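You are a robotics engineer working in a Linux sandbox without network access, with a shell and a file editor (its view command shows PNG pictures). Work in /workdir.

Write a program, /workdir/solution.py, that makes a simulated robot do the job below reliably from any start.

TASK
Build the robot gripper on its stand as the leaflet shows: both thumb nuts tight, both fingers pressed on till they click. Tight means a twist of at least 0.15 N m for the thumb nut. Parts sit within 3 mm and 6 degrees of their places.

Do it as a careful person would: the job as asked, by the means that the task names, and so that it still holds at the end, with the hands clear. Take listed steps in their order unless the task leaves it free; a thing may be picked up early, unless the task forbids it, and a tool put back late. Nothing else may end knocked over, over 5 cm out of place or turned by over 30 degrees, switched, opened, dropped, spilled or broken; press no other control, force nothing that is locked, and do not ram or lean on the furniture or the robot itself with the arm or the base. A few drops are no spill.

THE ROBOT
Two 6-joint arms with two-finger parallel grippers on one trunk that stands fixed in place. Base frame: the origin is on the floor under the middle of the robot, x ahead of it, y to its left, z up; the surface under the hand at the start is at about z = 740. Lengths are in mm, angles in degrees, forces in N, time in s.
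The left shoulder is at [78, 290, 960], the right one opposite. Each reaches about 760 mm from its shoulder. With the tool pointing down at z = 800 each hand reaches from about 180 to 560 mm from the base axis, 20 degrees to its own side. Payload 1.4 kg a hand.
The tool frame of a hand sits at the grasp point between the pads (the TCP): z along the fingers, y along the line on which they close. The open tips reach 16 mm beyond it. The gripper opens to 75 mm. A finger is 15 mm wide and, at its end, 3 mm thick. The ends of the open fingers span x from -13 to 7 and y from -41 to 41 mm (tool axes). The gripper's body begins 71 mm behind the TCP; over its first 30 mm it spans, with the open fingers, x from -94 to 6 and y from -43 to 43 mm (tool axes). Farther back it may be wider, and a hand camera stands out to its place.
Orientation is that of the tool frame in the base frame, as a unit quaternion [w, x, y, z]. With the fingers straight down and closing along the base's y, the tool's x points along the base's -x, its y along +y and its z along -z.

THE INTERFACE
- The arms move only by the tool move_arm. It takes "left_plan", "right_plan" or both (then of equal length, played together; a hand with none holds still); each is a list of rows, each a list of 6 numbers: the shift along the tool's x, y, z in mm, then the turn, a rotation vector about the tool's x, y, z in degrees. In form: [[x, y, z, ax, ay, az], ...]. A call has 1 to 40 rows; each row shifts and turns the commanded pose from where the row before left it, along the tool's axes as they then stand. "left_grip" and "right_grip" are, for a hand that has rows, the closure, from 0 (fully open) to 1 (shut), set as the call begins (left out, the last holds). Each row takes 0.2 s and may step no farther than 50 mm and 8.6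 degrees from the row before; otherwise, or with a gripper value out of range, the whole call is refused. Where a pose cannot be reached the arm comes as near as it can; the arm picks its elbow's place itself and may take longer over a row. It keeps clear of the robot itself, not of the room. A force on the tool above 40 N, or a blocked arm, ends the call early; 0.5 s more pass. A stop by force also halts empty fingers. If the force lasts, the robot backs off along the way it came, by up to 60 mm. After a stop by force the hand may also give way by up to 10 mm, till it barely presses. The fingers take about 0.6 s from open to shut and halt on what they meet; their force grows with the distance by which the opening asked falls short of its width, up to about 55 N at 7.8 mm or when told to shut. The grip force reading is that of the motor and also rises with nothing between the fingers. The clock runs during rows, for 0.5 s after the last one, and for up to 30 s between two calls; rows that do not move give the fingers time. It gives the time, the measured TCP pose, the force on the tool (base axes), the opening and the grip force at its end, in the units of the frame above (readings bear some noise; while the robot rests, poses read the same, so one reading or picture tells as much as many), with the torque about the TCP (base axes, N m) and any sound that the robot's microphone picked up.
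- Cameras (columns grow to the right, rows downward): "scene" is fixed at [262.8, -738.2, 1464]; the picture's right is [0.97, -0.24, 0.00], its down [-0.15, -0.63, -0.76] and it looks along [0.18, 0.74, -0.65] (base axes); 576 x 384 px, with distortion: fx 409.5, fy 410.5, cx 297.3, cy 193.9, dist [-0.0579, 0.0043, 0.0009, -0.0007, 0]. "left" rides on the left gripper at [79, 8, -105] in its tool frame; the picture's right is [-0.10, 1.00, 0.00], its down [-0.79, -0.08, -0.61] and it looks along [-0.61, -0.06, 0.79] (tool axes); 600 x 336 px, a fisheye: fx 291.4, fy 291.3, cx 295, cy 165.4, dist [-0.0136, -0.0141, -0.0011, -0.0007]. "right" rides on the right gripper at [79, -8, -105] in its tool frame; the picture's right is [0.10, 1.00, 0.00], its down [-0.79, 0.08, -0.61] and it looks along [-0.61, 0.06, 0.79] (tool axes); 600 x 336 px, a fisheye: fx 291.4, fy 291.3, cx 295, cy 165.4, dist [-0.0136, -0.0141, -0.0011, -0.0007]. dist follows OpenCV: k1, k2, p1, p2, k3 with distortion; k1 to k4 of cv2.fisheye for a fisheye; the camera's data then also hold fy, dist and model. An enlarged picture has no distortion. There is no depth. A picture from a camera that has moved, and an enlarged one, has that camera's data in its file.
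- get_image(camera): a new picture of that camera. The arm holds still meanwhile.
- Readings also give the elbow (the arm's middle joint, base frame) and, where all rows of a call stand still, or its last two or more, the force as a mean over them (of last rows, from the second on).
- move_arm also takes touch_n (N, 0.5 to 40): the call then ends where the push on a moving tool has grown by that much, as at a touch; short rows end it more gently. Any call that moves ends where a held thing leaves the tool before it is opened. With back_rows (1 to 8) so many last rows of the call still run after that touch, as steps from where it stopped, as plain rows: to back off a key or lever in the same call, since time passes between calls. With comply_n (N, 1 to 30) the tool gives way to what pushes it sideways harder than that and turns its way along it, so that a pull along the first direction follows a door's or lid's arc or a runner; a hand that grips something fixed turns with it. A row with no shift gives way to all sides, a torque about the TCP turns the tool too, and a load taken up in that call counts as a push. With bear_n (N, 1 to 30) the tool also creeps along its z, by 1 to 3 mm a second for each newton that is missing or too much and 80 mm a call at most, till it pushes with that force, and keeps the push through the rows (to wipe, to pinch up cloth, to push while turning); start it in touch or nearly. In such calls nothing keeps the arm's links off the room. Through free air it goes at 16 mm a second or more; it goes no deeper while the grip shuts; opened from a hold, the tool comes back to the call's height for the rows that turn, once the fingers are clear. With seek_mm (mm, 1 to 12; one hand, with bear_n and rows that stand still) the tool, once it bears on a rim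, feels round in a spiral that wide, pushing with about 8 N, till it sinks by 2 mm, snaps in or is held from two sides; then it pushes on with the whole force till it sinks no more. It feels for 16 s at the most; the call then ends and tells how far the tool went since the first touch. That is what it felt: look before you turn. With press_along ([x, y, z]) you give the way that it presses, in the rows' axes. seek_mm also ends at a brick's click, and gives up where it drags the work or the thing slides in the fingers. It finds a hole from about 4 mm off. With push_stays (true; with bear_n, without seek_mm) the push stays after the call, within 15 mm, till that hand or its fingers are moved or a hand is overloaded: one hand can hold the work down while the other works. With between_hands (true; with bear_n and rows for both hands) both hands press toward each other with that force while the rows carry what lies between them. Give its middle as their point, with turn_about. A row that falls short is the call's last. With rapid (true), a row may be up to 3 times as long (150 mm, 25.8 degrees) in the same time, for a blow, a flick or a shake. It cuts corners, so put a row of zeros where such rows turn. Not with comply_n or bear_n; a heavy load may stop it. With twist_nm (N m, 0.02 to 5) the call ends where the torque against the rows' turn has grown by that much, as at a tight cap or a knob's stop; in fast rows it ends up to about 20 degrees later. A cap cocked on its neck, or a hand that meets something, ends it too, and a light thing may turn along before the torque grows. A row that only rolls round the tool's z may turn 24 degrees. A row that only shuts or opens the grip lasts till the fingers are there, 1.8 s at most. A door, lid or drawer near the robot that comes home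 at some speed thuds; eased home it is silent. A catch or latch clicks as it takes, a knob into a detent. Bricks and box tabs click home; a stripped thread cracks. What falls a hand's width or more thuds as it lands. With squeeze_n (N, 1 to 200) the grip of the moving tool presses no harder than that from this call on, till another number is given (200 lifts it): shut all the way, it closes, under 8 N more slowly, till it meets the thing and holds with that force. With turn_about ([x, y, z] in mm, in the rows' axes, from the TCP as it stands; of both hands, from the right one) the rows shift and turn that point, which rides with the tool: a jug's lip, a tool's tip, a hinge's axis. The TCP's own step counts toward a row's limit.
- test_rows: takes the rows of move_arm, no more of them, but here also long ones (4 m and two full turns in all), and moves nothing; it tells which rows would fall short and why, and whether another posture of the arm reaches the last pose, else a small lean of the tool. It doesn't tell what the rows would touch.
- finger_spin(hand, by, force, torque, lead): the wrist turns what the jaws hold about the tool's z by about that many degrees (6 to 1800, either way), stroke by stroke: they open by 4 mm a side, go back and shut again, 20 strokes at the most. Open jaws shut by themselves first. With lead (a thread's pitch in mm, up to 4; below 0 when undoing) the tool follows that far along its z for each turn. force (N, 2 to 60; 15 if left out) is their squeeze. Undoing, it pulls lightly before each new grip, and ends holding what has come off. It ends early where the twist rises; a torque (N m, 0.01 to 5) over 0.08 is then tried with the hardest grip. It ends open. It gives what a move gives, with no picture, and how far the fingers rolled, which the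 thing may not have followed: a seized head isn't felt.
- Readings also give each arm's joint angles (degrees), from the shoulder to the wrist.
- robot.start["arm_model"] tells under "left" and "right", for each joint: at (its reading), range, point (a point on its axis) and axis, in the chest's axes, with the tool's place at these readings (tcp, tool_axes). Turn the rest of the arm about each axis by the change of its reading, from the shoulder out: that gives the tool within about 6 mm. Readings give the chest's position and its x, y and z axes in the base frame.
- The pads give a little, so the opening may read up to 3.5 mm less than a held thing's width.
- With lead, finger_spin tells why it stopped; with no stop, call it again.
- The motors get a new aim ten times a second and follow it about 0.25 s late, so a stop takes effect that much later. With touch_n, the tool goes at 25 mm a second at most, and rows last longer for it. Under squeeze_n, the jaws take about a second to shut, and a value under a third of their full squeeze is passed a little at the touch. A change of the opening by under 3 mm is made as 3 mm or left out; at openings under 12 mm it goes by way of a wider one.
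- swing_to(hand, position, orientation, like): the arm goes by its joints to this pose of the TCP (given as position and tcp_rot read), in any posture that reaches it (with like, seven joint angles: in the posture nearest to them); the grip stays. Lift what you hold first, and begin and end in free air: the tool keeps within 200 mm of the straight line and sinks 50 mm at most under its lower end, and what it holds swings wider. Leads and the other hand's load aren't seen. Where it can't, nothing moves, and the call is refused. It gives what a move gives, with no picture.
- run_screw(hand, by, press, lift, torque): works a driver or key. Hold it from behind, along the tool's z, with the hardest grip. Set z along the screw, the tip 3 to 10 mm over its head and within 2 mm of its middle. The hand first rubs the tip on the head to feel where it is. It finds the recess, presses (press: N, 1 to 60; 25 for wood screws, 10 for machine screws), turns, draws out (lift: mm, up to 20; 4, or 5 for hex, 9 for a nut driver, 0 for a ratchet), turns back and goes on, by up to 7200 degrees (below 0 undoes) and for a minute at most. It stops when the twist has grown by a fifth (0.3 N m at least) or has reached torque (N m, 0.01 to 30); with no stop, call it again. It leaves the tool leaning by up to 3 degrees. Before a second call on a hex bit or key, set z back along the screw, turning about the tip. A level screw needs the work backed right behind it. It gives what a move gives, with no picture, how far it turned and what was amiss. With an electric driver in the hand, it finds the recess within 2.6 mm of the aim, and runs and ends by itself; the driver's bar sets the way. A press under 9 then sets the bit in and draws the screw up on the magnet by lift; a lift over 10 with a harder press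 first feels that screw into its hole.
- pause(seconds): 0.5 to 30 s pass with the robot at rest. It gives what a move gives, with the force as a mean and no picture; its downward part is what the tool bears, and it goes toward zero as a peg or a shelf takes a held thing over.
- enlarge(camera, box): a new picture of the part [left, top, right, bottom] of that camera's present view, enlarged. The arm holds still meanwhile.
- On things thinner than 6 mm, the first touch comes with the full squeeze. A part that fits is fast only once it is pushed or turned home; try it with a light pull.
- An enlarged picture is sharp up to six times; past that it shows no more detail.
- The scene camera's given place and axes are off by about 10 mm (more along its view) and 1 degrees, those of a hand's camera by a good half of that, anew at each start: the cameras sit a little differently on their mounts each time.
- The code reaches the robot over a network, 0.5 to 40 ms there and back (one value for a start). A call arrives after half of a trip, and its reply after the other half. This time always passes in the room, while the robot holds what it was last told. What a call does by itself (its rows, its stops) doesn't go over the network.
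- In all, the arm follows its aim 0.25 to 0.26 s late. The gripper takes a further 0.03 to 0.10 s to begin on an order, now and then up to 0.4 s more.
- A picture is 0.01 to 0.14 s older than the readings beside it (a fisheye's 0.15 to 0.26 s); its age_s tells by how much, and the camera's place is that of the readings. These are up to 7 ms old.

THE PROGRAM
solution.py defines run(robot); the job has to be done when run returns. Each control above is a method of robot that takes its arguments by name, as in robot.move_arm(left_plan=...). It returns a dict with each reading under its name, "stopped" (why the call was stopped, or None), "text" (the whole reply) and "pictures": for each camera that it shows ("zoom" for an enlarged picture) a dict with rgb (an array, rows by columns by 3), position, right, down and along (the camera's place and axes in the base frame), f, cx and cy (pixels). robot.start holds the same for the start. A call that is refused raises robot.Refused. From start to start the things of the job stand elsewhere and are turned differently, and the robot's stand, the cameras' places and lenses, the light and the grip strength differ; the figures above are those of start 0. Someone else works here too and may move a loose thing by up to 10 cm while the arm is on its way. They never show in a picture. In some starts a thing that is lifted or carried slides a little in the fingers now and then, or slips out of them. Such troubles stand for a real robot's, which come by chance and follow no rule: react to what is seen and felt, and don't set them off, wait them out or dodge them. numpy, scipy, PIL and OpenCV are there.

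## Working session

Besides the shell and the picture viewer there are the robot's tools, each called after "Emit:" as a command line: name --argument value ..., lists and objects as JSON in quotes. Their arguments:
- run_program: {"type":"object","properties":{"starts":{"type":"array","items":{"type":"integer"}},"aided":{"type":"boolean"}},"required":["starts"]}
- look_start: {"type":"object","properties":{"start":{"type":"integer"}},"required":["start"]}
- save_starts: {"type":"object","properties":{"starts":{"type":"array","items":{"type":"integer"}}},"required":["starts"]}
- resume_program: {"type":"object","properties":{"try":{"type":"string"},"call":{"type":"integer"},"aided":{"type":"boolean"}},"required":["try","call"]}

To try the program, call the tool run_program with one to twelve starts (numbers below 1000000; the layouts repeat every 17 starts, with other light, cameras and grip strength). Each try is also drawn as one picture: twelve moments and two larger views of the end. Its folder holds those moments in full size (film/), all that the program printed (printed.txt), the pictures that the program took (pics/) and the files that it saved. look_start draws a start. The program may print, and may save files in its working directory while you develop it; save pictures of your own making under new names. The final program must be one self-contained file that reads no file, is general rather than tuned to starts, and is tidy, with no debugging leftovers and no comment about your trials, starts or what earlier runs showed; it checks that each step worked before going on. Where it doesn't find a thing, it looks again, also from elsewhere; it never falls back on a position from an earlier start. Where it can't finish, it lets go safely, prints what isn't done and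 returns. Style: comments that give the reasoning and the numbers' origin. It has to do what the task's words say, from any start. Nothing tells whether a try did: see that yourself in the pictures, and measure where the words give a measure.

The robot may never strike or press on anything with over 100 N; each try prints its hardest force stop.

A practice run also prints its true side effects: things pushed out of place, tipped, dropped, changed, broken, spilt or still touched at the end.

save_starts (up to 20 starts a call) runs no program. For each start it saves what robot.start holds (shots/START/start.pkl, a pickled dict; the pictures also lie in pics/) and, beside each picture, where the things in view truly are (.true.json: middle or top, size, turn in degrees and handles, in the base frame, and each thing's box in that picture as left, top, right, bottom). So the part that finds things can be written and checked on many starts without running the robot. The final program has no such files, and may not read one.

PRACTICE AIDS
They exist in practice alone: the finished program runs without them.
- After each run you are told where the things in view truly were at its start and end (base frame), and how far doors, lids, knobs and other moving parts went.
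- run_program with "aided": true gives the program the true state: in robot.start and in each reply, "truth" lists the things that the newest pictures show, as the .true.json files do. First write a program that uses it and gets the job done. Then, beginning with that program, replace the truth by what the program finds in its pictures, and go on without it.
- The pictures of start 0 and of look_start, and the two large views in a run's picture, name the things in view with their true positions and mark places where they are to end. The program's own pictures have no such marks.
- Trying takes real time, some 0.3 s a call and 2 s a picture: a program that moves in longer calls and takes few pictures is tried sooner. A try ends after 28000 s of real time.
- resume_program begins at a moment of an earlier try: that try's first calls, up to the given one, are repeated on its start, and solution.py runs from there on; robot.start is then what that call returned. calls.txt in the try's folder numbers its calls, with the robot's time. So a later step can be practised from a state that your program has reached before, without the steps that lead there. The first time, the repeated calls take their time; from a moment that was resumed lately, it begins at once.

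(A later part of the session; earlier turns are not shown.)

```bash
cd /workdir; cat src/l_main.py
```

```text
from k_tilt import *
import sys  # dev


# ----------------------------------------------------------------------------------------------
# The whole job: the steps in their order, and what to do when one of them goes wrong.
# ----------------------------------------------------------------------------------------------

class Builder(Righter):
    def __init__(self, robot):
        super().__init__(robot)
        self.done = []
        self.doubted = False  # whether a part that no grip fits has had its second look in this step

    def search(self, kind, step=None):
        """Look for a part: in its seat if it went missing there, in its slot, round its last place, then everywhere."""
        places, near = self.tiles(35), self.last_seen
        self.last_seen = None
        if near is not None:
            if step and norm((near - step.seat(self)[:3, 3])[:2]) < 40 + kind.model.radius and self.fell_in(step):
                return
            spot = np.r_[near[:2], self.table]
            ring = [spot + rot_z(a) @ [130, 0, 0] for a in (0, 180, 90, 270)]
            ring = [p for p in ring if self.walls[1].depth(p + [0, 0, 5]) > 0 and p[0] > 180]
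            places = [spot] + ring + sorted(places, key=lambda p: norm(p - spot))
        places = [W[:3, 3] for own, W in self.slots() if own is kind] + places
        if not self.survey(places, None, [kind]) and not self.survey(self.tiles(-25), None, [kind]):
            raise Stuck("the %s is nowhere to be seen" % kind.name)

    def fell_in(self, step):
        """Whether a part that went missing over its seat is to be seen in it or on its rim."""
        thing = Thing(step.kind, step.seat(self))
        cameras = self.watch_with_both(thing)
        self.things.append(thing)
        try:
            self.check_seat(cameras, thing, step, step.rim, 0.3)
        except Halt:
            pass
        self.last_seen = None
        return thing in self.things

    def recover(self):
        """Get both hands free, and know their places again."""
        for arm in self.arms:
            if arm.lost_aim:
                arm.find_aim()
            if arm.held:
                self.check_hold(arm)
            elif arm.opening < 1:
                arm.relax(opening=arm.width + 14)
            if self.gap(arm, arm.joints(), alone=True) < 10:
                self.lift(arm, 25) if arm.held else self.retreat(arm)
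            arm.forget_fix()

    def leg(self, thing, step):
        """Take the next leg of a part's way; tells whether it has arrived. A grip that fails is shunned."""
        try:
            h, site = self.plan(thing, step)
        except Stuck:
            if self.holder(thing):
                self.put_away(self.holder(thing))
            if not self.doubted:
                self.doubted = True
                self.lose(thing, "no grip fits the %s as it seems to lie")
            raise
        part, _, opening = site.choice(h)
        arm, carried = site.arm, site.arm.held is not None
        try:
            if not carried:
                self.fetch(thing, h, site)
            elif site.step:
                self.fit_part(arm, step, part, opening)
            else:
                self.set_down(arm, part, opening)
        except Halt:
            self.shunned.append((arm, site.holds.tools[h], bool(site.step)))
            self.fresh_grip = False
            raise
        for hand in self.arms:
            hand.forget_fix()
        return carried and site.step is step

    def pick(self, kind, step):
        """The part in hand, or else the loose one of a kind that is nearest to the seat."""
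        held = [arm.held[0] for arm in self.arms if arm.held]
        return (held + sorted(self.loose(kind), key=lambda t: norm(t.middle() - step.seat(self)[:3, 3])))[0]

    def bring(self, kind, step=None, thing=None):
        """Bring a part of a kind to its seat, or a given one to a free spot, whatever happens on the way."""
        self.shunned, self.doubted, trouble, moved = [], False, None, []
        for _ in range(24):
            try:
                if trouble:
                    trouble = self.recover()
                if self.last_seen is not None or sum(t.kind is kind and not t.built for t in self.things) == 0:
                    self.search(kind, step)
                if step in self.placed or (not step and thing not in self.things):
                    return
                thing = self.pick(kind, step) if step else thing
                if self.leg(thing, step):
                    return
            except Stuck:
                if not (step and thing and self.make_room(thing, moved)):
                    raise
            except (Halt, self.robot.Refused) as halt:
                LOG('HALT', halt)  # dev
                trouble = halt
        raise Stuck(str(trouble or "the %s never got to its place" % kind.name))

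    def make_room(self, thing, moved):
        """Move the nearest loose neighbour of a part that no grip can get at, of those not moved before."""
        near = [t for t in self.standing([thing] + moved) if t.kind and not t.built and t.kind not in (BOARD, MAST, COVER)
                and norm(t.middle() - thing.middle()) < 130 + t.model.radius]
        if near and thing in self.standing():
            moved.append(min(near, key=lambda t: norm(t.middle() - thing.middle()) - t.model.radius))
            self.move_aside(moved[-1])
            return True
        return False

    def move_aside(self, thing):
        try:
            self.bring(thing.kind, thing=thing)
        except Stuck:
            self.let_go()

    def fasten(self, step):
        for attempt in range(4):
            try:
                return self.tighten(step)
            except (Halt, self.robot.Refused):
                LOG('HALT', sys.exc_info()[1])  # dev
                if attempt == 3:
                    raise
                self.recover()

    def set_aside(self):
        """Take loose parts away from the stand while they can still be reached."""
        for thing in self.walled_in():
            self.move_aside(thing)

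    def build(self):
        for arm in self.arms:
            arm.find_aim()
        self.find_all()
        self.set_aside()
        for step in STEPS:
            self.bring(step.kind, step)
            if step.thread:
                self.fasten(step)
            self.done.append(step)
        self.final_check()

    def final_check(self):
        """Right the fingers in turn, till both are found in place. Their racks mesh with one pinion, so work on
        one may stir the other."""
        calm, misses = 0, {}
        for step in PAD_STEPS * 4:
            if calm < 2:
                try:
                    self.recover()
                    misses[step] = self.pad_miss(self.watch_with_both(self.placed[step], 15), step)
                    calm += 1
                    if norm(misses[step]) > PAD_MISS:
                        calm, misses[step] = 0, self.right_finger(step)
                except (Halt, self.robot.Refused):
                    LOG('HALT', sys.exc_info()[1])  # dev
                    calm = 0
        self.done = [step for step in self.done if norm(misses.get(step, np.zeros(2))) < 3]

    def let_go(self):
        """Put a part that is still in hand on the table."""
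        for arm in self.arms:
            for _ in range(3):
                try:
                    self.recover()
                    if arm.held:
                        self.leg(arm.held[0], None)
                except (Halt, self.robot.Refused):
                    continue

    def withdraw(self):
        """Leave everything standing, with both hands empty and far from it."""
        self.let_go()
        for arm in self.arms + self.arms[:1]:
            self.park(arm)


def run(robot):
    builder = Builder(robot)
    try:
        builder.build()
    except (Halt, robot.Refused) as halt:
        print("Stopped:", halt)
    finally:
        builder.withdraw()
        left = [step.kind.name for step in STEPS if step not in builder.done]
        print("Not done: " + ", ".join(left) if left else "The gripper is built.")
```

```bash
cd /workdir; cat src/i_grasp.py
```

```text
from h_find import *


# ----------------------------------------------------------------------------------------------
# Choosing grips: which arm takes a part how, and whether it has to set it down on the way.
# ----------------------------------------------------------------------------------------------

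STANDOFF = 55.0  # the hand stops this far short of a part, to look at it
REGRASP = 7.0  # what setting a part down and taking it anew costs, on the scale of the grips' costs
# Turns of a hand out of true that the closing jaws make good: one jaw raised, more lean, another heading.
SKEWS = np.array(list(product((0, -8, 8, -16, 16), (0, -3.3, 3.3), (0, -10, 10, -20, 20, -28, 28, -36, 36, -44, 44))), float)
LOOSE = RACK, FINGER, PAD, MAST, CAMERA  # these have play in their seats, and give way to a light touch
STACKED = MOTOR, SHELL, DECK, COVER  # these lie flat, but the later steps push them about by some 0.6 mm
CAPS = PAD, CAMERA  # these slip over the tip of a tall part, which a push would rock


class Stuck(Halt):
    """There is no way on from here that the planner knows."""


class Holds:
    """Ways to hold a part: for each the tool's pose in the part's frame, the width and a cost."""

    def __init__(self, found, taken=False):
        self.found = found
        self.tools, self.widths, self.costs = (np.array(v, float) for v in zip(*found))
        self.corners = np.array([hand_corners(w + 10) for w in self.widths])
        self.taken = np.arange(len(found)) >= len(found) - taken  # the last one may be the grip that a hand has now


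def own_depth(model, T, width):
    """How far a hand at T, in a part's frame, keeps off that part; its body has to keep 4 mm more."""
    inside = apply(inv(T), model.skin())
    return min(hand_depth(inside, width).min(), BODY_BULK.depth(inside).min() - 4)


@lru_cache(maxsize=None)
def holds_of(kind):
    found = []
    for axis, width, point, cost in kind.grips:
        for y in (axis, -axis):
            for angle in range(0, 360, 10):
                z = turn(angle * y) @ np.roll(axis, 1)
                R = np.c_[np.cross(y, z), y, z]
                T = pose(R, point - R @ PINCH)
                found.append((T, width, cost))
                # Where the part lies too low for that, the jaws take less of it and keep 2.5 mm off the table.
                # Of the thin cover that leaves very little.
                for rest in kind.rests:
                    rise = 2.5 - apply(rest @ T, hand_corners(width))[:, 2].min()
                    if 0.7 < rise < 9 and abs(rest[2, :3] @ y) < 0.1 and rest[2, :3] @ z < -0.5:
                        found.append((shift(*rise * rest[2, :3]) @ T, width, cost + 0.2 * rise + 4 * (kind is COVER)))
    # The jaws have to close on the right place even if the hand comes 2 mm too far.
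    return Holds([(T, width, cost) for T, width, cost in found if own_depth(kind.model, T @ shift(0, 0, 2), width) > -0.6])


def skewed(tools, widths, skews):
    """Rows of tool poses, each row turned about the jaws' tips by one of the skews. The higher jaw keeps its height."""
    tips = tools @ np.r_[PINCH, 1]
    tips[..., 2] -= np.abs(np.sin(np.radians(skews[:, :1]))) * widths / 2
    facing = spin(2, np.degrees(np.arctan2(-tools[..., 0, 1], tools[..., 1, 1])))
    roll, pitch, yaw = (spin(k, skews[:, k, None]) for k in range(3))
    R = facing @ yaw @ roll @ pitch @ np.swapaxes(facing, -1, -2) @ tools[..., :3, :3]
    return poses(R, tips[..., :3] - R @ PINCH)


class Site:
    """A pose at which an arm is to take or leave a part, with a cost for each hold. The costs come
    from the reach alone at first; check() adds what the surroundings allow."""

    def __init__(self, room, arm, thing, holds, W, extra=0.0, step=None, skews=SKEWS[:1]):
        self.room, self.arm, self.thing, self.holds, self.step = room, arm, thing, holds, step
        self.parts, self.checked = np.tile(W @ thing.kind.turns, (len(skews), 1, 1)), {}
        skews = np.repeat(skews, len(thing.kind.turns), 0)
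        self.skewed = np.hypot(skews[:, 0], skews[:, 2])
        self.tools = self.parts[:, None] @ holds.tools
        if skews.any():
            self.tools = skewed(self.tools, holds.widths, skews)
        floor = (holds.corners @ self.tools[..., 2, :3, None])[..., 0].min(-1) + self.tools[..., 2, 3] - room.table
        rise = np.clip(2.2 - floor, 0, 3.0 * skews.any())
        self.tools[..., 2, 3] += rise
        floor += rise
        usable = (self.tools[..., 2, 2] < -0.15) & (floor > np.where(holds.taken, -10, 1.8))
        tools = self.tools[usable]
        raised, backed = shift(0, 0, step.clear + 8 if step else 30) @ tools, tools @ shift(0, 0, -STANDOFF)
        q = [arm.chain.joints(T) for T in ([tools, raised] if step else [tools, raised, backed])]
        margin = np.min([arm.margin(angles) for angles in q], 0)
        margin += 2.5 * np.broadcast_to(holds.taken, usable.shape)[usable]
        leaning = np.degrees(np.arccos(np.clip(-tools[:, 2, 2], -1, 1)))
        # The camera sees best from 20 to 60 degrees above a part; from straight above the jaws hide its foot.
        view = np.degrees(np.arcsin(unit(tools[:, :3, :3] @ (arm.mount()[:3, 3] - PINCH))[:, 2]))
        cost = (leaning / 45) ** 2 + (np.maximum(16 - margin, 0) / 7) ** 2 + np.maximum(4 - floor[usable], 0) / 2
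        cost += np.maximum(np.abs(view - 40) - 22, 0) / (7 if step else 25) + np.maximum(5 - view, 0) / 4
        if step:
            # A nearly stretched arm makes poor small moves.
            cost += (np.maximum(arm.chain.crank + 32 - q[0][:, 2], 0) / 7) ** 2
            cost += (np.maximum(view - 60, 0) / 8) ** 2 * (thing.kind in CAPS)
        self.table = np.full(usable.shape, np.inf)
        # Under 4 degrees to a joint's limit there is hardly room for corrections, so that is a last resort.
        self.table[usable] = np.where(margin > 2, cost + 15 * (margin < 4), np.inf)
        # The wider a part is, the likelier friction keeps it askew in the jaws. At over 33 degrees they may flick it away.
        skew = self.skewed[:, None]
        self.table += (skew / 8) ** 1.5 * np.maximum(holds.widths / 18, 1) + 12 * (skew > 33) + rise + extra
        self.costs = self.table.min(0)

    def check(self, h):
        """Settle the cost of a hold, and the best of the part's equal turns for it."""
        room, width, best = self.room, self.holds.widths[h], (np.inf, None, None)
        least = 0.3 if self.holds.taken[h] else 2.0
        for s in np.argsort(self.table[:, h]):
            if self.table[s, h] >= best[0]:
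                break
            T = self.tools[s, h]
            if self.step:
                way = [shift(0, 0, up) @ T for up in np.arange(self.step.drop(self.holds.tools[h], width), self.step.clear + 8, 15)]
            else:
                way = [T, T @ shift(0, 0, -0.4 * STANDOFF), T @ shift(0, 0, -STANDOFF), shift(0, 0, 15) @ T]
            shut = min([room.hand_gap(W, width, [self.thing], floor=False) for W in way[:None if self.step else 1]], default=0.0)
            for spare, dearer in ((12, 0), (7, 0.7)) if self.step else ((22, 0), (11, 1.0)):
                opening, gap = min(width + spare + self.skewed[s] / 2, OPEN), shut
                if self.skewed[s]:
                    gap = min(gap, own_depth(self.thing.model, inv(self.parts[s]) @ T, opening))
                for W in way:
                    if gap >= least:
                        gap = min(gap, room.hand_gap(W, opening, [self.thing], floor=False))
                cost = self.table[s, h] + dearer + (max(7 - gap, 0) / 3) ** 2
                if gap >= least and cost < best[0] and room.link_gap(self.arm, self.arm.chain.joints(T)) > 8:
                    best = min(best, (cost + self.blind(s, T), s, opening), key=lambda b: b[0])
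        self.costs[h], self.checked[h] = best[0], best[1:]

    def blind(self, s, T):
        """The cost of what other things hide of the part from the hand's camera."""
        skin, up = self.thing.model.skin(), shift(0, 0, self.step.rim + 3 if self.step else 0)
        marks = apply(up @ self.parts[s], skin[::len(skin) // 24])
        eyes = [(up @ T @ shift(0, 0, -back) @ self.arm.mount())[:3, 3] for back in ((0,) if self.step else (0, STANDOFF))]
        return 12 * np.mean([self.room.hidden(eye, marks, [self.thing]).mean() ** 2 for eye in eyes])

    def choice(self, h):
        """The part's pose, the tool's pose and the opening for a checked hold."""
        s, opening = self.checked[h]
        return self.parts[s], self.tools[s, h], opening


class Planner(Finder):
    def __init__(self, robot):
        super().__init__(robot)
        self.placed = {}  # the part that each finished step has put in
        self.shunned = []  # grips that have failed in this step: (arm, tool's pose in the part, whether at the seat)
        self.fresh_grip = False  # whether the grip that a hand has now is yet to fail

    def free_spots(self, thing):
        """The roomiest place in each of five strips of the table, from right to left."""
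        spots = []
        for middle in (-280, -130, 0, 130, 280):
            grid = np.array([(x, middle + y, self.table + 8) for x in range(240, 481, 20) for y in range(-60, 61, 20)])
            room = np.min([bulk_of(t.model).depth(apply(inv(t.pose), grid)) - (50 if t is self.stand else 0)
                           for t in self.standing([thing])]
                          + [wall.depth(grid) - 40 for wall in self.walls] + [self.inland(grid) + 20], 0)
            score = np.minimum(room, thing.model.radius + 60) - 0.1 * norm(grid[:, :2] - [340, middle])
            if room[score.argmax()] > 0.3 * thing.model.radius + 15:
                spots.append(grid[score.argmax()] - [0, 0, 8])
        return spots

    def stopovers(self, thing):
        """Poses in which a part could be set down, with what each costs beyond a plain regrasp."""
        kind, found = thing.kind, []
        for spot in self.free_spots(thing):
            for k, rest in enumerate(kind.rests):
                upright = abs(rest[2, 2]) > 0.99
                for angle in range(0, (kind.period or 1) if upright else 360, 30):
                    W = pose(rot_z(angle)) @ rest
                    W = shift(*spot) @ shift(*-apply(W, kind.model.middle)[:2]) @ W
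                    if self.inland(apply(W, kind.model.corners)).min() > 0 and self.part_gap(kind.model, W, [thing], floor=False) > 15:
                        cost = (k > (kind is FINGER)) + 2.0 * (kind is BOARD) + max(300 - spot[0], 0) / 40
                        found.append((W, cost))
        return found

    def plan(self, thing, step=None):
        """The next leg of the cheapest way to bring a part to its seat, or with no step to a free spot:
        (hold, site), where it is to be taken or, if it is in hand, left. Holds like the shunned ones cost more."""
        holds, holder = holds_of(thing.kind), self.holder(thing)
        if holder:
            holds = Holds(holds.found + [(inv(holder.held[1]), holder.span, 0.0)], taken=True)
        own = np.array([np.where(holds.taken, np.inf, holds.costs)] * 2)

        def site(arm, W, at=None, **more):
            failed = [(thing.kind.turns @ T)[:, None, :3, :3] for one, T, seated in self.shunned if one is arm and seated == bool(at)]
            alike = sum(np.linalg.norm(holds.tools[:, :3, :3] - R, axis=(2, 3)).min(0) < 0.4 for R in failed)
            extra = (REGRASP + 2 if at else 2.5) * alike * ~(holds.taken & self.fresh_grip)
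            return Site(self, arm, thing, holds, W, extra, at, **more)

        starts = None if holder else [site(arm, thing.pose) for arm in self.arms]
        cost, sites = np.inf, [[], []]
        if step:
            sites = [[site(arm, step.seat(self), step)] for arm in self.arms]
            cost, path = self.cheapest(holder, starts, sites, np.zeros(1), own)
        if cost > REGRASP + 4:
            stops = self.stopovers(thing)
            sites = [known + [Site(self, arm, thing, holds, *s) for s in stops] for arm, known in zip(self.arms, sites)]
            final = np.r_[0, np.full(len(stops), np.inf)] if step else np.zeros(len(stops))
            cost, path = self.cheapest(holder, starts, sites, final, own)
            if cost > 2 * REGRASP + 12 and not holder and (thing.kind.period or lean(thing.pose) > 20):
                starts = [site(arm, thing.pose, skews=SKEWS) for arm in self.arms]
                cost, path = self.cheapest(holder, starts, sites, final, own)
        if cost == np.inf:
            raise Stuck("no grip brings the %s to its place" % thing.kind.name)
        LOG('plan', thing, cost, [(s.arm.side[0], 'seat' if s.step else s.choice(h)[0][:2, 3].round(), int(holds.widths[h]), round(180 - lean(s.choice(h)[1])), s.costs[h]) + (('skew', s.skewed[s.checked[h][0]]) if s.skewed[s.checked[h][0]] else ()) for h, s in path])  # dev
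        S.path = path  # dev
        return path[0]

    def cheapest(self, holder, starts, sites, final, own):
        """Shortest path over sites and holds. sites lists the same poses for each arm, and final is 0
        for those where the path may end. The sites on the best path are checked until it stands."""
        between = np.array([[site.costs for site in row] for row in sites]).reshape(2, len(final), own.shape[1])
        for _ in range(3000 if len(final) else 0):
            # With n regrasps left: the cost to come for a part left at each site, and for one in hand.
            onward, ahead = [final], [(between + final[:, None]).min(1)]
            for _ in range(3 if final.max() > 0 else 0):
                onward.append(np.minimum(final, (between + (own + ahead[-1])[:, None]).min((0, 2)) + REGRASP))
                ahead.append((between + onward[-1][:, None]).min(1))
            if holder:
                total = np.full(own.shape, np.inf)
                total[self.arms.index(holder), -1] = ahead[-1][self.arms.index(holder), -1]
            else:
                total = np.array([site.costs for site in starts]) + own + ahead[-1]
            if total.min() == np.inf:
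                break
            a, h = np.unravel_index(total.argmin(), total.shape)
            path = [] if holder else [(a, None, h)]
            for n in reversed(range(len(onward))):
                m = (between[a, :, h] + onward[n]).argmin()
                path.append((a, m, h))
                if final[m] == 0:
                    break
                a, h = np.unravel_index((between[:, m] + own + ahead[n - 1]).argmin(), own.shape)
                path.append((a, m, h))
            legs = [(h, starts[a] if m is None else sites[a][m]) for a, m, h in path]
            if all(h in site.checked for h, site in legs):
                return total.min(), legs
            for (a, m, h), (_, site) in zip(path, legs):
                if h not in site.checked:
                    site.check(h)
                    if m is not None:
                        between[a, m, h] = site.costs[h]
        return np.inf, None

    def easiest_grip(self, thing, W, holds):
        """The best of some holds on a part at W: (cost, hold, site)."""
        best = np.inf, None, None
        for arm in self.arms:
            site = Site(self, arm, thing, holds, W)
            for h in np.argsort(site.costs + holds.costs):
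                if site.costs[h] + holds.costs[h] >= best[0]:
                    break
                site.check(h)
                best = min(best, (site.costs[h] + holds.costs[h], h, site), key=lambda b: b[0])
        return best

    def walled_in(self):
        """Loose parts by the stand that the growing gripper would shut off before their turn."""
        found, things, placed = [], self.things, self.placed
        self.things, self.placed = [t for t in things if t.built or not t.kind], dict(placed)
        for step in (s for s in STEPS if s not in placed):
            near = [t for t in things if t.kind is step.kind and not t.built and norm(t.middle() - self.stand.middle()) < 220]
            found += [t for t in near if t not in found and self.easiest_grip(t, t.pose, holds_of(t.kind))[0] > 6]
            self.placed[step] = Thing(step.kind, step.seat(self))
            self.things.append(self.placed[step])
        self.things, self.placed = things, placed
        return found


# ----------------------------------------------------------------------------------------------
# The leaflet's steps.
# ----------------------------------------------------------------------------------------------

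class Step:
    """Put a part at a place in the stand's frame, or in the frame of the part from an earlier step.

    rim: the height over the seat at which the part meets its guide; play: how far off it may be there.
    clear: the height from which it is lowered straight. flush: it is as wide as what it sits on."""

    def __init__(self, kind, place, rim, play, clear=0.0, flush=False, on=None, thread=0.0):
        self.kind, self.place, self.rim, self.play, self.flush, self.on = kind, place, rim, play, flush, on
        self.clear, self.thread, self.click = max(clear, rim + 10), thread, kind is FINGER
        self.socket = np.array([0, -10.15 * self.click, 0])  # where the part is best pushed

    def seat(self, room):
        return (room.placed[self.on].pose if self.on else room.stand.pose) @ self.place

    def nominal(self, room):
        """The seat, if all that lies under it were exactly in its place."""
        return (self.on.nominal(room) if self.on else room.stand.pose) @ self.place

    def drop(self, hold, width):
        """The part is let go 2 mm under this height, to slide home by itself: a cap, and a flush part
        in jaws that reach below it. 0 for a part that is pushed home."""
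        if self.flush:
            return max(0.0, 2.0 - apply(hold, hand_corners(width))[:, 2].min())
        return 4.0 if self.kind in CAPS else 0.0

    def past(self, drop):
        """Under this height a part is surely in its guide."""
        return max(drop + 1.5, self.rim - (3 if self.kind in CAPS else 4))

    def home(self, drop):
        """Under this height the hand has done its part. A finger's click is checked by itself."""
        return self.past(drop) if drop or self.click else min(self.past(drop), 2.5)


HALF = pose(rot_z(180))
MOTOR_STEP = Step(MOTOR, shift(0, 0, 37.6), 10, 0.5, clear=25)
DECK_STEP = Step(DECK, shift(0, 0, 79.9), 35.4, 1.2, flush=True)
RACK_STEPS = [Step(RACK, T @ shift(-16.5, -17.5, 6), 10.6, 0.6, clear=32, on=DECK_STEP) for T in (np.eye(4), HALF)]
FINGER_STEPS = [Step(FINGER, shift(-5.5, 9.55, 21.5), 12.5, 1.0, on=step) for step in RACK_STEPS]
PAD_STEPS = [Step(PAD, shift(0, 8.46, 43.6), 22.4, 0.7, on=step) for step in FINGER_STEPS]
MAST_STEP = Step(MAST, shift(0, -58, 30.2), 14, 0.7)
STEPS = [MOTOR_STEP,
         Step(CAPACITOR, shift(32, 0, 37.6), 7.8, 0.5, clear=45),
         Step(BOARD, shift(-32, 0, 37.6), 10.7, 0.5, clear=45),
         Step(SHELL, shift(0, 0, 33.9), 3.7, 1.3, clear=92),
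         DECK_STEP,
         Step(PINION, shift(0, 0, 48.3), 9.7, 1.0, on=MOTOR_STEP),
         *RACK_STEPS,
         Step(COVER, shift(0, 0, 96.5), 23.4, 1.0, flush=True),
         *[Step(NUT, shift(x, 0, 108.3), 7, 1.0, thread=6.0) for x in STUDS],
         *FINGER_STEPS,
         *PAD_STEPS,
         MAST_STEP,
         Step(CAMERA, shift(0, 0, 51), 9, 1.0, on=MAST_STEP)]
```

```bash
cd /workdir; grep -vE 'TEXT \[stops so far: [0-9]+\]$|blob' runs/054_start181/log.txt | sed -n '/SEATED cover/,$p' | cut -c1-220 | head -150
```

```text
 679  758.7 SEATED cover [-0.49 -0.4   0.72  0.02 -0.09 -0.1 ] 0.81
 679  758.7 checkpoint 9 cpu 117.30
 679  758.7 HALT no grip fits the thumb nut as it seems to lie
 681  762.6 review []
 681  762.6 plan finger pad@[540, -109, 752]/0.72 2.50 [[r [ 540. -109.] 16 10 1.77] [r [ 280. -340.] 16 10 0.73]]
 684  771.9  locate 0 [127] 0.83 [ 2.5   4.37  1.25 -0.2   0.03 -3.33]
 686  774.0  locate 0 [131] 0.80 [ 0.98  0.02 -0.09 -0.5  -0.17 -0.07]
 686  774.0  at grip [ 0.96  0.64 -0.51 -0.08 -0.12  0.01]
 687  776.6  shut 14.80 16.00 28.50
 689  778.4  in hand 0.72 [-1.83  0.01  2.77  0.91  2.05 -0.12] 14.80 
 689  778.4 plan finger pad@[542, -104, 752]/0.72 0.64 [[r [ 280. -340.] 16 8 0.64]]
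 691  783.0  in hand 0.76 [ 0.05 -0.08  0.03  0.68 -0.06  0.23] 14.80 
 695  788.7 HALT no grip fits the thumb nut as it seems to lie
 697  793.9 review []
 699  796.0 review []
 701  798.6 review []
 703  801.0 review []
 705  802.8 review []
 707  805.0 review []
 709  808.2 review []
 711  810.5 review []
 713  813.2 review []
 715  816.4 review []
 717  819.1 review []
 719  822.1 review []
 721  825.3 review []
 723  827.8 review []
 725  830.3 review []
 727  833.4 review []
 729  836.5 review []
 731  838.9 review []
 733  841.7 review []
 735  845.5 review []
 737  848.0 review []
 739  850.7 review []
 741  853.0 review []
 743  855.0 review []
 745  857.8 review []
 745  857.8 plan finger@[530, -178, 747]/0.68 3.02 [[r [ 562. -186.] 36 15 0.87] [r [ 336. -328.] 36 15 0.87]]
 748  863.6  locate 0 [261 43 6 38] 0.87 [ 0.33  2.54 -2.02 -0.79  0.34 -0.29]
 750  865.8  locate 0 [199] 0.73 [-0.63 -0.63 -0.43 -0.02  0.25  0.02]
 750  865.8  at grip [-0.53 -0.92 -0.63  0.03  0.1  -0.25]
 751  868.4  shut 35.90 36.00 31.80
 753  870.1  in hand 0.72 [ 0.04 -0.13  0.35  0.32  0.13 -1.19] 35.90 
 753  870.1 plan finger@[533, -177, 747]/0.68 1.11 [[r [ 336. -328.] 36 16 1.11]]
 755  874.8  in hand 0.80 [-0.07 -0.04 -0.25 -0.24 -0.34  0.11] 35.90 
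 759  880.5 HALT no grip fits the thumb nut as it seems to lie
 761  884.8 review []
 763  887.0 review []
 765  890.2 review []
 767  892.7 review []
 769  895.0 review []
 771  897.8 review []
 771  897.8 Traceback (most recent call last):
  File "/workdir/dev/devrun.py", line 35, in run
    c.bring(step.kind,step)
    ~~~~~~~^^^^^^^^^^^^^^^^
  File "/workdir/src/l_main.py", line 100, in bring
    if self.leg(thing, step):
       ~~~~~~~~^^^^^^^^^^^^^
  File "/workdir/src/l_main.py", line 58, in leg
    h, site = self.plan(thing, step)
              ~~~~~~~~~^^^^^^^^^^^^^
  File "/workdir/src/i_grasp.py", line 206, in plan
    raise Stuck("no grip brings the %s to its place" % thing.kind.name)
i_grasp.Stuck: no grip brings the thumb nut to its place

 771  897.8 checkpoint fail cpu 140.86
```

```bash
cd /workdir; grep -vE 'TEXT \[stops so far: [0-9]+\]$|blob' runs/054_start181/log.txt | grep -nE 'plan|HALT|SEATED|walled|found|checkpoint' | cut -c1-260 | head -90; cat src/h_find.py; cat dev/why.py
```

```text
19:  69  135.6 checkpoint found cpu 38.64
20:  69  135.6 HALT no grip fits the thumb nut as it seems to lie
22:  71  142.4 checkpoint 0 cpu 41.61
23:  71  142.4 plan motor@[597, -3, 768]/0.65 1.46 [[l [597.  -3.] 30 30 1.01] [l seat 30 30 0.44]]
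35:  84  159.3 plan motor@[601, -3, 768]/0.65 2.69 [[l seat 30 27 2.69]]
70: 115  187.5 SEATED motor [-0.3  -0.51 -0.54 -0.04  0.05  0.  ] 0.65
71: 115  187.5 checkpoint 1 cpu 46.40
72: 115  187.5 plan capacitor@[333, -197, 754]/0.75 2.57 [[r [ 333. -197.] 16 0 0.00] [r seat 16 0 2.57]]
81: 126  204.4 plan capacitor@[339, -193, 754]/0.75 2.27 [[r seat 16 1 2.27]]
137: 167  247.3 SEATED capacitor [-0.25  0.52  0.48  0.38 -0.17 -0.  ] 0.62
138: 167  247.3 checkpoint 2 cpu 51.77
139: 167  247.3 plan driver board@[443, 152, 763]/0.62 3.62 [[l [443. 152.] 34 20 1.98] [l seat 34 20 0.63]]
145: 175  258.8 plan driver board@[443, 154, 763]/0.62 1.18 [[l seat 34 17 1.18]]
175: 203  288.1 SEATED driver board [-0.29  0.05 -0.4  -2.54 -0.44  0.46] 0.62
176: 203  288.1 checkpoint 3 cpu 56.72
177: 203  288.1 plan shell@[453, 409, 762]/0.65 0.97 [[l [453. 409.] 56 30 0.44] [l seat 56 30 0.52]]
183: 211  300.1 plan shell@[456, 410, 762]/0.65 0.65 [[l seat 56 31 0.65]]
296: 312  377.4 HALT the shell won't go in
297: 313  379.1 plan shell@[467, -47, 801]/0.65 9.65 [[l seat 56 31 9.65]]
422: 430  465.1 HALT the shell won't go in
423: 431  466.8 plan shell@[467, -45, 801]/0.65 15.79 [[l [460. 340.] 56 33 0.55] [l [460. 340.] 56 50 2.06] [l seat 56 50 4.19]]
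426: 432  470.7 HALT the left arm met something on its way
427: 433  471.4 plan shell@[467, -45, 801]/0.65 15.79 [[l [460. 340.] 56 33 0.55] [l [460. 340.] 56 50 2.06] [l seat 56 50 4.19]]
429: 439  480.7 plan shell@[460, 340, 762]/0.65 8.25 [[l [460. 340.] 56 50 2.06] [l seat 56 50 4.19]]
441: 451  492.2 plan shell@[457, 338, 762]/0.65 3.88 [[l seat 56 49 3.88]]
464: 475  514.6 SEATED shell [-1.51 -0.27  1.18  0.17  1.96  0.13] 0.74
465: 475  514.6 checkpoint 4 cpu 81.73
466: 475  514.6 plan deck@[325, 384, 748]/0.82 4.14 [[l [325. 384.] 56 20 0.76] [l seat 56 20 3.38]]
472: 483  529.2 plan deck@[326, 386, 748]/0.82 2.35 [[l seat 56 20 2.35]]
504: 512  565.2 SEATED deck [-0.64  0.73  0.26  0.04 -0.04  0.09] 0.77
505: 512  565.2 checkpoint 5 cpu 89.98
506: 512  565.2 plan pinion@[550, 35, 749]/0.64 1.56 [[l [550.  35.] 14 20 0.20] [l seat 14 20 1.36]]
512: 520  577.4 plan pinion@[552, 37, 749]/0.64 1.19 [[l seat 14 21 1.19]]
536: 545  602.5 SEATED pinion [-0.46  0.7   0.21  0.23  0.2   0.  ] 0.71
537: 545  602.5 checkpoint 6 cpu 96.83
538: 545  602.5 plan rack@[293, 202, 756]/0.67 1.47 [[l [293. 202.] 8 20 0.27] [l seat 8 20 0.20]]
547: 555  615.3 plan rack@[297, 202, 756]/0.67 0.20 [[l seat 8 20 0.20]]
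573: 581  639.2 SEATED rack [-0.7  -0.19  0.19  0.04  0.18  0.11] 0.56
574: 581  639.2 checkpoint 7 cpu 101.99
575: 581  639.2 plan rack@[241, 356, 756]/0.83 11.56 [[l [241. 356.] 8 10 2.21] [l [340. 280.] 8 10 0.12] [l [340. 280.] 16 30 0.44] [l seat 16 30 1.29]]
581: 589  652.1 plan rack@[241, 357, 756]/0.83 9.34 [[l [340. 280.] 8 10 0.10] [l [340. 280.] 16 30 0.44] [l seat 16 30 1.29]]
583: 595  662.2 plan rack@[340, 280, 756]/0.83 2.24 [[l [340. 280.] 16 30 0.44] [l seat 16 30 1.29]]
589: 603  673.6 plan rack@[340, 282, 756]/0.83 2.17 [[l seat 16 30 2.17]]
647: 645  718.1 SEATED rack [-0.4   0.72  0.5   0.59  0.38  0.23] 0.57
648: 645  718.1 checkpoint 8 cpu 111.40
649: 645  718.1 plan cover@[416, -335, 760]/0.69 3.28 [[r [ 416. -335.] 56 30 0.45] [r seat 56 30 2.83]]
658: 655  732.3 plan cover@[415, -334, 760]/0.69 2.82 [[r seat 56 29 2.82]]
680: 679  758.7 SEATED cover [-0.49 -0.4   0.72  0.02 -0.09 -0.1 ] 0.81
681: 679  758.7 checkpoint 9 cpu 117.30
682: 679  758.7 HALT no grip fits the thumb nut as it seems to lie
684: 681  762.6 plan finger pad@[540, -109, 752]/0.72 2.50 [[r [ 540. -109.] 16 10 1.77] [r [ 280. -340.] 16 10 0.73]]
690: 689  778.4 plan finger pad@[542, -104, 752]/0.72 0.64 [[r [ 280. -340.] 16 8 0.64]]
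692: 695  788.7 HALT no grip fits the thumb nut as it seems to lie
718: 745  857.8 plan finger@[530, -178, 747]/0.68 3.02 [[r [ 562. -186.] 36 15 0.87] [r [ 336. -328.] 36 15 0.87]]
724: 753  870.1 plan finger@[533, -177, 747]/0.68 1.11 [[r [ 336. -328.] 36 16 1.11]]
726: 759  880.5 HALT no grip fits the thumb nut as it seems to lie
741:    h, site = self.plan(thing, step)
743:  File "/workdir/src/i_grasp.py", line 206, in plan
747: 771  897.8 checkpoint fail cpu 140.86
from g_look import *


# ----------------------------------------------------------------------------------------------
# Finding the parts: blobs that nothing known accounts for are tried against the kit's shapes.
# ----------------------------------------------------------------------------------------------

EASEL_MODEL = Model([EASEL])
# Right shapes score about 0.45 to 0.9 and wrong ones up to 0.55: a middling score needs a second view.
LIKELY, SURE = 0.36, 0.62


def disc(radius):
    return cv2.getStructuringElement(cv2.MORPH_ELLIPSE, (2 * int(radius) + 1,) * 2)


def silhouette(picture, solids, grow=0):
    """The pixels that (model, pose in the camera) pairs cover, grown by so many pixels."""
    mask = np.zeros(picture.rgb.shape[:2], np.uint8)
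    for model, T in solids:
        for piece in model.pieces:
            seen = apply(T, piece.corners)
            if seen[:, 2].max() > 20:
                seen[:, 2] = np.maximum(seen[:, 2], 20)
                cv2.fillConvexPoly(mask, cv2.convexHull(picture.pixels(seen).round().astype(np.int32)), 1)
    return cv2.dilate(mask, disc(grow)) > 0


def settle(picture, model, W, hiders, spread, reaches=(9, 5, 3)):
    """Fit a model that stands near W (base frame); spread is about its middle, in base axes."""
    middle, back = apply(W, model.middle), inv(picture.pose)
    moved = lambda v: about(middle, v) @ W
    result = fit([(picture, model, hiders)], lambda v: [back @ moved(v)], spread, reaches=reaches)
    return moved(result.values), result


def likeness(picture, model, T, hiders):
    """The share of a model's visible pixels that have the tint they should, and the share that is visible."""
    corners = picture.pixels(apply(T, model.corners))
    pixels = np.stack(np.meshgrid(*np.linspace(corners.min(0), corners.max(0), 26).T), -1).reshape(-1, 2)
    back = inv(T)
    depth, piece = model.hit(back[:3, 3], picture.rays(pixels) @ back[:3, :3].T)
    pixels, depth, piece = pixels[piece >= 0], depth[piece >= 0], piece[piece >= 0]
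    seen = picture.holds(pixels)
    for other, where in hiders:
        back = inv(where)
        seen &= other.hit(back[:3, 3], picture.rays(pixels) @ back[:3, :3].T)[0] > depth
    if not seen.any():
        return 0.0, 0.0
    right = [max(picture.tints[model.pieces[k].tint][v, u], 0.7 * picture.tints["glare"][v, u])
             for (u, v), k in zip(pixels[seen].astype(int), piece[seen])]
    return float(np.mean(right)), float(seen.mean())


def judge(picture, model, T, hiders, result):
    """For a fitted pose: its evidence, by which it compares with other poses of the same part, and its
    likelihood. A fifth of the edge points meet an edge by chance."""
    tinted = likeness(picture, model, T, hiders)[0]
    return result.counts[0] * (result.share - 0.2) * tinted, result.share * tinted


class Finder(Sight):
    def __init__(self, robot):
        super().__init__(robot)
        self.easel = None
        self.front = 0.0  # up to this y in the stand's frame there is surely table

    def inland(self, points):
        """How far points lie behind the table's near edge, at the least."""
        return apply(inv(self.stand.pose), points)[:, 1] - self.front

    def within_reach(self, place):
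        """Whether a place lies on the open table, and near enough for a stretched arm."""
        return (abs(place[1]) < 660 and min(norm((place - arm.chain.foot)[:2]) for arm in self.arms) < 740
                and min(wall.depth(place[None])[0] for wall in self.walls) > 0)

    def missing(self):
        return [kind for kind in KINDS if sum(t.kind is kind for t in self.things) < kind.count]

    def loose(self, kind):
        return [t for t in self.standing() if t.kind is kind and not t.built]

    def hiders(self, picture, skip=()):
        """All that is known to stand in a picture, the hands' loads included."""
        back = inv(picture.pose)
        solids = [picture.hand] + [(t.model, back @ t.pose) for t in self.standing(skip)]
        solids += [(a.held[0].model, back @ a.tool() @ a.held[1]) for a in self.arms if a.held and a.held[0] not in skip]
        solids += [(hand_model(round(a.width, 1)), back @ a.tool()) for a in self.arms if a is not picture.arm]
        cone = np.arctan(norm(picture.size / 2 + np.abs(picture.centre - picture.size / 2)) / picture.f)
        middles = [(apply(T, model.middle), model.radius) for model, T in solids]
        return [solid for solid, (m, r) in zip(solids, middles)
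                if norm(m) < r or np.arccos(m[2] / norm(m)) - np.arcsin(r / norm(m)) < cone]

    # The leaflet -----------------------------------------------------------------------------

    def set_easel(self, T, spare=0.0):
        """Keep clear of the easel, of spare mm to both its sides, and of the room's wall behind it."""
        wide = EASEL.corners + np.sign(EASEL.corners) * [spare, 0, 0]
        self.walls[1:] = [Hull(apply(T, wide)), Hull(apply(T, block(900, (200, 700), (0, 600)).corners))]

    def find_easel(self, pictures):
        """The card has a white margin; beside it and before it lies the darker table."""
        across, up = np.linspace(-205, 205, 30), np.linspace(8, 110, 8)
        inside = np.vstack([np.c_[across, np.full(30, 2.0), np.full(30, 6.5)]]
                           + [np.c_[np.full(8, x), up / 2, 3 + up * 0.866] for x in (-206, 206)])
        outside = np.vstack([inside[:30] * [1, 0, 0] - [0, 5, 0], inside[30:] * [216 / 206, 1, 1]])
        grid = np.stack(np.meshgrid(np.arange(-120, 121, 5), np.arange(110, 260, 4), np.arange(-9, 9.1, 1.2)), -1).reshape(-1, 3)
        places = self.stand.pose @ poses(spin(2, grid[:, 2]), grid * [1, 1, 0])
        score = np.zeros(len(grid))
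        for picture in pictures:
            T = inv(picture.pose) @ places
            white = np.where(silhouette(picture, self.hiders(picture), 4), 0, picture.tints["white"] - 0.5)
            for points, sign in ((inside, 1), (outside, -1)):
                seen = np.swapaxes(T[:, :3, :3] @ points.T + T[:, :3, 3:], 1, 2)
                score += sign * sample(white.astype(np.float32), picture.pixels(seen)).sum(1)
        if score.max() < 12:
            return False
        self.easel = places[score.argmax()]
        self.set_easel(self.easel, 5)
        return True

    # Loose things ----------------------------------------------------------------------------

    def table_in(self, picture):
        """The pixels that show the table top: the hull of its grey, less the easel."""
        cells = np.stack(np.meshgrid(*(np.arange(0, n, 4) for n in picture.size)), -1)
        u, v, _ = np.moveaxis(apply(inv(self.stand.pose), on_plane(picture, cells, self.table)), -1, 0)
        grey = picture.tints["table"][::4, ::4] & (np.abs(u) < 700) & (v > -330) & (v < 420)
        grey = cv2.erode(grey.astype(np.uint8), disc(2))
        mask = np.zeros(picture.rgb.shape[:2], np.uint8)
        if grey.any():
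            hand = silhouette(picture, [picture.hand])[::4, ::4] & (cv2.dilate(grey, disc(40)) > 0)
            cv2.fillConvexPoly(mask, cv2.convexHull(cells[(grey > 0) | hand].astype(np.int32)), 1)
        if self.easel is not None:
            mask[silhouette(picture, [(EASEL_MODEL, inv(picture.pose) @ self.easel)], 8)] = 0
        return cv2.erode(mask, disc(4)) > 0

    def blobs(self, picture, key, area):
        """Patches of a key tint, or of edges, that no known thing covers: (mask, middle) each, big ones first."""
        scale = picture.f / norm(on_plane(picture, picture.centre, self.table) - picture.pose[:3, 3])  # pixels a mm
        if key == "grey":
            dx, dy = picture.slopes
            mask = cv2.blur((dx * dx + dy * dy).sum(-1), (3, 3)) > 4.5 ** 2
        else:
            mask = cv2.morphologyEx(picture.tints[key].astype(np.uint8), cv2.MORPH_OPEN, disc(2)) > 0
        mask &= area & ~silhouette(picture, self.hiders(picture), 3.5 * scale)
        mask = cv2.morphologyEx(mask.astype(np.uint8), cv2.MORPH_CLOSE, disc(4 * scale))
        count, labels, boxes, _ = cv2.connectedComponentsWithStats(mask)
        return [(labels == k, boxes[k, :2] + boxes[k, 2:4] / 2, boxes[k, 2:4]) for k in 1 + np.argsort(-boxes[1:, 4])
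                if boxes[k, 4] > 90 * scale ** 2 and boxes[k, 2:4].min() > 7 * scale]

    def lay(self, picture, model, W, pixel):
        """A pose over the table's origin, moved along the table until the model's middle lies at a pixel."""
        middle = apply(W, model.middle)
        return shift(*(on_plane(picture, pixel, self.table + middle[2]) - middle)) @ W

    def match(self, picture, blob, kind, rests, hiders):
        """The best (score, likelihood, pose) of a kind for a blob, over its rests and headings."""
        mask, middle, size = blob
        model, back = kind.model, inv(picture.pose)
        radius = picture.f * model.radius / norm(on_plane(picture, middle, self.table) - picture.pose[:3, 3])
        if size.max() < (1.0 if kind.key == "grey" else 0.6) * radius:
            return 0.0, 0.0, None
        reach = min(0.35 * radius + 0.5 * abs(norm(size) - 2 * radius) + 6, 90)
        coarse = 3 if radius < 70 else 5
        slid = []
        for rest in rests:
            period = 360.0 if abs(rest[2, 2]) < 0.99 else kind.pattern if kind.period or kind.pattern < 360 else 1.0
            for angle in np.linspace(0, period, int(np.radians(period) * radius / (2.6 * coarse)) + 1, endpoint=False):
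                W = pose(rot_z(angle)) @ rest
                T = back @ self.lay(picture, model, W, middle)
                change, score = best_shift(picture, [(model, T)], reach, coarse=coarse)
                slid.append((score, rest, self.lay(picture, model, W, picture.pixels(apply(change @ T, model.middle)))))
        best = 0.0, 0.0, None
        for _, rest, W in sorted(slid, key=lambda s: -s[0])[:4]:
            W, result = settle(picture, model, W, hiders, [4, 4, 1.2, 0.6, 0.6, 6])
            tinted, visible = likeness(picture, model, back @ W, hiders)
            covered = (mask & silhouette(picture, [(model, back @ W)], 3 + 0.04 * radius)).sum() / mask.sum()
            likely = result.share * tinted * min(1.0, visible / 0.75) * min(1.0, covered / 0.8)
            if likely * (1 + covered) > best[0]:
                level = pose(rot_z(heading(W @ inv(rest)))) @ rest
                best = likely * (1 + covered), likely, self.lay(picture, model, level, picture.pixels(apply(back @ W, model.middle)))
        return best

    def recheck(self, picture, thing):
        """How well a picture bears out a thing within 6 mm of its known place, and its pose by that
        picture; None if the picture doesn't show that place well."""
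        hiders, T = self.hiders(picture, [thing]), inv(picture.pose) @ thing.pose
        if not picture.holds(picture.pixels(apply(T, thing.model.corners)), 10).all():
            return None
        if likeness(picture, thing.model, T, hiders)[1] < 0.8:
            return None
        middle = apply(T, thing.model.middle)
        change, _ = best_shift(picture, [(thing.model, T)], 6 * picture.f / middle[2], hiders)
        slid = on_plane(picture, picture.pixels(apply(change, middle)), thing.middle()[2]) - thing.middle()
        W, result = settle(picture, thing.model, shift(*slid) @ thing.pose, hiders, [3, 3, 0.8, 0.4, 0.4, 4])
        return result.share * likeness(picture, thing.model, inv(picture.pose) @ W, hiders)[0], W

    def slots(self):
        """The kinds that are laid out in the holder, with their poses there."""
        return [(kind, t.pose @ T) for t in self.things if t.model is HOLDER for kind, _, T in HELD_UP]

    def in_slot(self, thing):
        return any(thing.kind is kind and norm((thing.pose - W)[:3, 3]) < 8 for kind, W in self.slots())

    def weed_out(self, picture):
        """Check the known things against a picture. What was in doubt, or is not where it was, comes off the map
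        and has to be found anew; gives those. The holder's wood is plainer to see than what stands in it."""
        doubted = []
        for thing in self.standing([self.stand]):
            seen = not thing.built and thing.model is not REST and self.recheck(picture, thing)
            if seen and not self.in_slot(thing) and (seen[0] < 0.22 or thing.likely < SURE and thing.model is not HOLDER):
                doubted += [t for t in self.things if t is thing or (thing.model is HOLDER and self.in_slot(t))
                            or (t.model is REST and norm(t.middle() - thing.middle()) < 25)]
            elif seen and seen[0] > LIKELY and thing.likely < SURE:
                thing.likely = 1 - (1 - thing.likely) * (1 - seen[0])
        self.things = [t for t in self.things if t not in doubted]
        LOG('review', doubted)  # dev
        return doubted

    def review(self, picture, wanted):
        """Bring the map up to date with a picture. Gives the places of the blobs that are left unexplained.
        wanted: kinds with the ways they may lie, or None for whatever is missing, any way up."""
        doubted = self.weed_out(picture)
        for kind, W in self.slots():
            if not any(t.kind is kind and (t.built or t.likely >= SURE or self.in_slot(t)) for t in self.things):
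                seen = self.recheck(picture, Thing(kind, W))
                LOG('  slot', kind.name, seen and seen[0])  # dev
                if seen and seen[0] > LIKELY:
                    self.enter(kind, W, max(seen[0], SURE), doubted)
        if not wanted:
            known = [t.model for t in self.things]
            wanted = [(kind, rests) for kind, rests in ANY_WAY
                      if all(known.count(model) < (member.count if member else 1) for member, model, _ in kind.members)]
        area, left = self.table_in(picture), []
        rim = ~cv2.erode((area & ~silhouette(picture, [picture.hand])).astype(np.uint8), disc(8), borderValue=0).astype(bool)
        for key in ("orange", "brass", "blue", "wood", "black", "green", "grey"):
            for blob in self.blobs(picture, key, area)[:8]:
                hiders = self.hiders(picture)
                if silhouette(picture, hiders)[blob[0]].mean() > 0.5:
                    continue
                found = [self.match(picture, blob, kind, rests, hiders) + (kind,) for kind, rests in wanted if kind.key == key]
                _, likely, W, kind = max(found, key=lambda f: f[0], default=(0, 0, None, None))
                LOG('  blob', key, on_plane(picture, blob[1], 750)[:2].round(), [(f[3].name, round(f[1], 2)) for f in found if f[1] > 0.2])  # dev
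                if likely > LIKELY and self.within_reach(W[:3, 3]):
                    # A blob that runs out of view may be a corner of something bigger.
                    self.enter(kind, W, likely * (0.85 if rim[blob[0]].any() else 1), doubted)
                elif not rim[blob[0]].any():
                    left.append(on_plane(picture, blob[1], self.table + 10))
        return left

    def enter(self, kind, W, likely, doubted):
        """Note a find, unless it overlaps something more likely. One too many of a kind puts the others in doubt."""
        for member, model, offset in kind.members:
            new = Thing(member, W @ offset, model, likely)
            for old in doubted:
                if old.model is model and norm(old.middle() - new.middle()) < 12:
                    new.likely = 1 - (1 - likely) * (1 - old.likely)
            clashes = [t for t in self.standing() if norm(t.middle() - new.middle()) < t.model.radius + model.radius
                       and (t.model is model or not any({t.model, model} <= s for s in (HOLDER_SET, REST_SET)))
                       and least_depth(bulk_of(t.model).depth, model, inv(t.pose) @ new.pose) < -2]
            if all(t.likely < new.likely for t in clashes):
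                self.things = [t for t in self.things if t not in clashes]
                alike = [t for t in self.standing() if t.model is model and not t.built]
                if sum(t.model is model for t in self.things) >= (member.count if member else 1):
                    for thing in alike if new.likely >= SURE else ():
                        thing.likely = min(thing.likely, 0.5)
                    new.likely = min(new.likely, 0.6)
                self.things.append(new)

    def scan(self, place, wanted, radius=150, turn_taken=0):
        """Look at a place on the table with the arm that has the easier way there, or on odd turns
        with the other one; gives what review() does."""
        arms = sorted((a for a in self.arms if not a.held), key=lambda a: norm(place - a.chain.foot))
        if turn_taken % 2 and norm(place - arms[-1].chain.foot) < 650:
            arms.reverse()
        distance = (330, 420) if radius > 100 else (220, 340)
        for arm in arms:
            picture = self.look_at(arm, place, radius, distance, (35, 60) if turn_taken else (45, 80))
            if picture:
                return self.review(picture, wanted)
        return []

    def survey(self, places, wanted, needed=KINDS):
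        """Look over places until nothing that is needed is missing, and again at all that is in doubt."""
        places, odd, looks = list(places), [], []
        looked = lambda place: sum(norm(place - p) < 35 for p in looks)
        for _ in range(90):
            lacking = any(kind in needed for kind in self.missing())
            doubts = [t.middle() for t in self.standing() if t.likely < SURE and t.kind and looked(t.middle()) < 3]
            odd = [p for p in odd if looked(p) < 2 and all(norm(t.middle() - p) > 0.8 * t.model.radius for t in self.things)]
            if lacking and places:
                odd += self.scan(places.pop(0), wanted)
            elif doubts or (lacking and odd):
                place = min(doubts or odd, key=lambda p: min(norm(p - a.tool()[:3, 3]) for a in self.arms))
                odd += self.scan(place, wanted, 100, looked(place))
                looks.append(place)
            else:
                break
        for kind in KINDS:
            alike = sorted((t for t in self.things if t.kind is kind), key=lambda t: -t.likely - t.built)
            self.things = [t for t in self.things if t not in alike[kind.count:]]
        for thing in self.things:
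            thing.likely = max(thing.likely, SURE)
        return not any(kind in needed for kind in self.missing())

    def tiles(self, offset=0.0):
        """Places about 190 mm apart that cover the table but for the leaflet, in the order of a sweep by each arm."""
        sweep = [(280, 100), (280, 310), (280, 520), (460, 520), (640, 500), (640, 300), (460, 310), (460, 100), (640, 95)]
        places = [np.array([x + offset, side * (y - offset), self.table]) for side in (1, -1) for x, y in sweep]
        return [p for p in places if self.walls[1].depth(p + [0, 0, 5]) > -20]

    def find_all(self):
        """Find the stand, the arms' errors, the leaflet's easel and the whole kit."""
        self.find_stand()
        self.set_easel(self.stand.pose @ shift(15, 135, 0), 90)  # wherever it may stand
        self.calibrate()
        for attempt in range(3):
            corners = [apply(self.stand.pose, [u, 190, 20]) for u in (-210, 210)]
            pictures = [self.look_at(arm, p, 170, (340, 450), (30, 55)) for arm, p in zip(self.arms, corners)]
            if self.find_easel([p for p in pictures if p]):
                break
        if not self.survey(self.tiles(), LAID_OUT):
            self.survey(self.tiles(70), None)
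        # The table's edge runs along the stand, and the whole kit is laid out behind it.
        self.front += min(self.inland(apply(t.pose, t.model.corners)).min() for t in self.things)
from wrap import *
from l_main import *
import io,devlog,time,glob
for f in sorted(glob.glob(sys.argv[1])):
    n,c=ck.load(f); c.arms[0].twin,c.arms[1].twin=c.arms[::-1]
    name=f.split('_')[-1][:-4]
    step=next(s for s in STEPS if s not in c.placed and name in s.kind.name)
    def tryplan(t):
        devlog.S.f=io.StringIO()
        try: c.plan(t,step); return devlog.S.f.getvalue().split('/')[1].split(' ',1)[1][:-1]
        except Halt: return None
    for t in c.loose(step.kind):
        if step.on and step.on not in c.placed: print(f,'early'); break
        if tryplan(t): continue
        print(f.split('/')[-1],t,'heading',round(heading(t.pose)),'stand',c.stand.pose[:2,3].round(),'rel',apply(inv(c.stand.pose),t.middle()).round(),'easel',(inv(c.stand.pose)@c.easel)[:2,3].round(),'built',len(c.placed))
        allt,walls=c.things,c.walls
        c.things=[x for x in allt if x.built or x is c.stand or x is t]; print('   no loose:',tryplan(t))
        c.things=[x for x in allt if not x.built]; print('   no built:',tryplan(t))
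        c.things=allt; c.walls=walls[:1]+[block((2000,2100),10,(0,10))]; print('   no easel:',tryplan(t)); c.walls=walls
        sys.stdout.flush()
```

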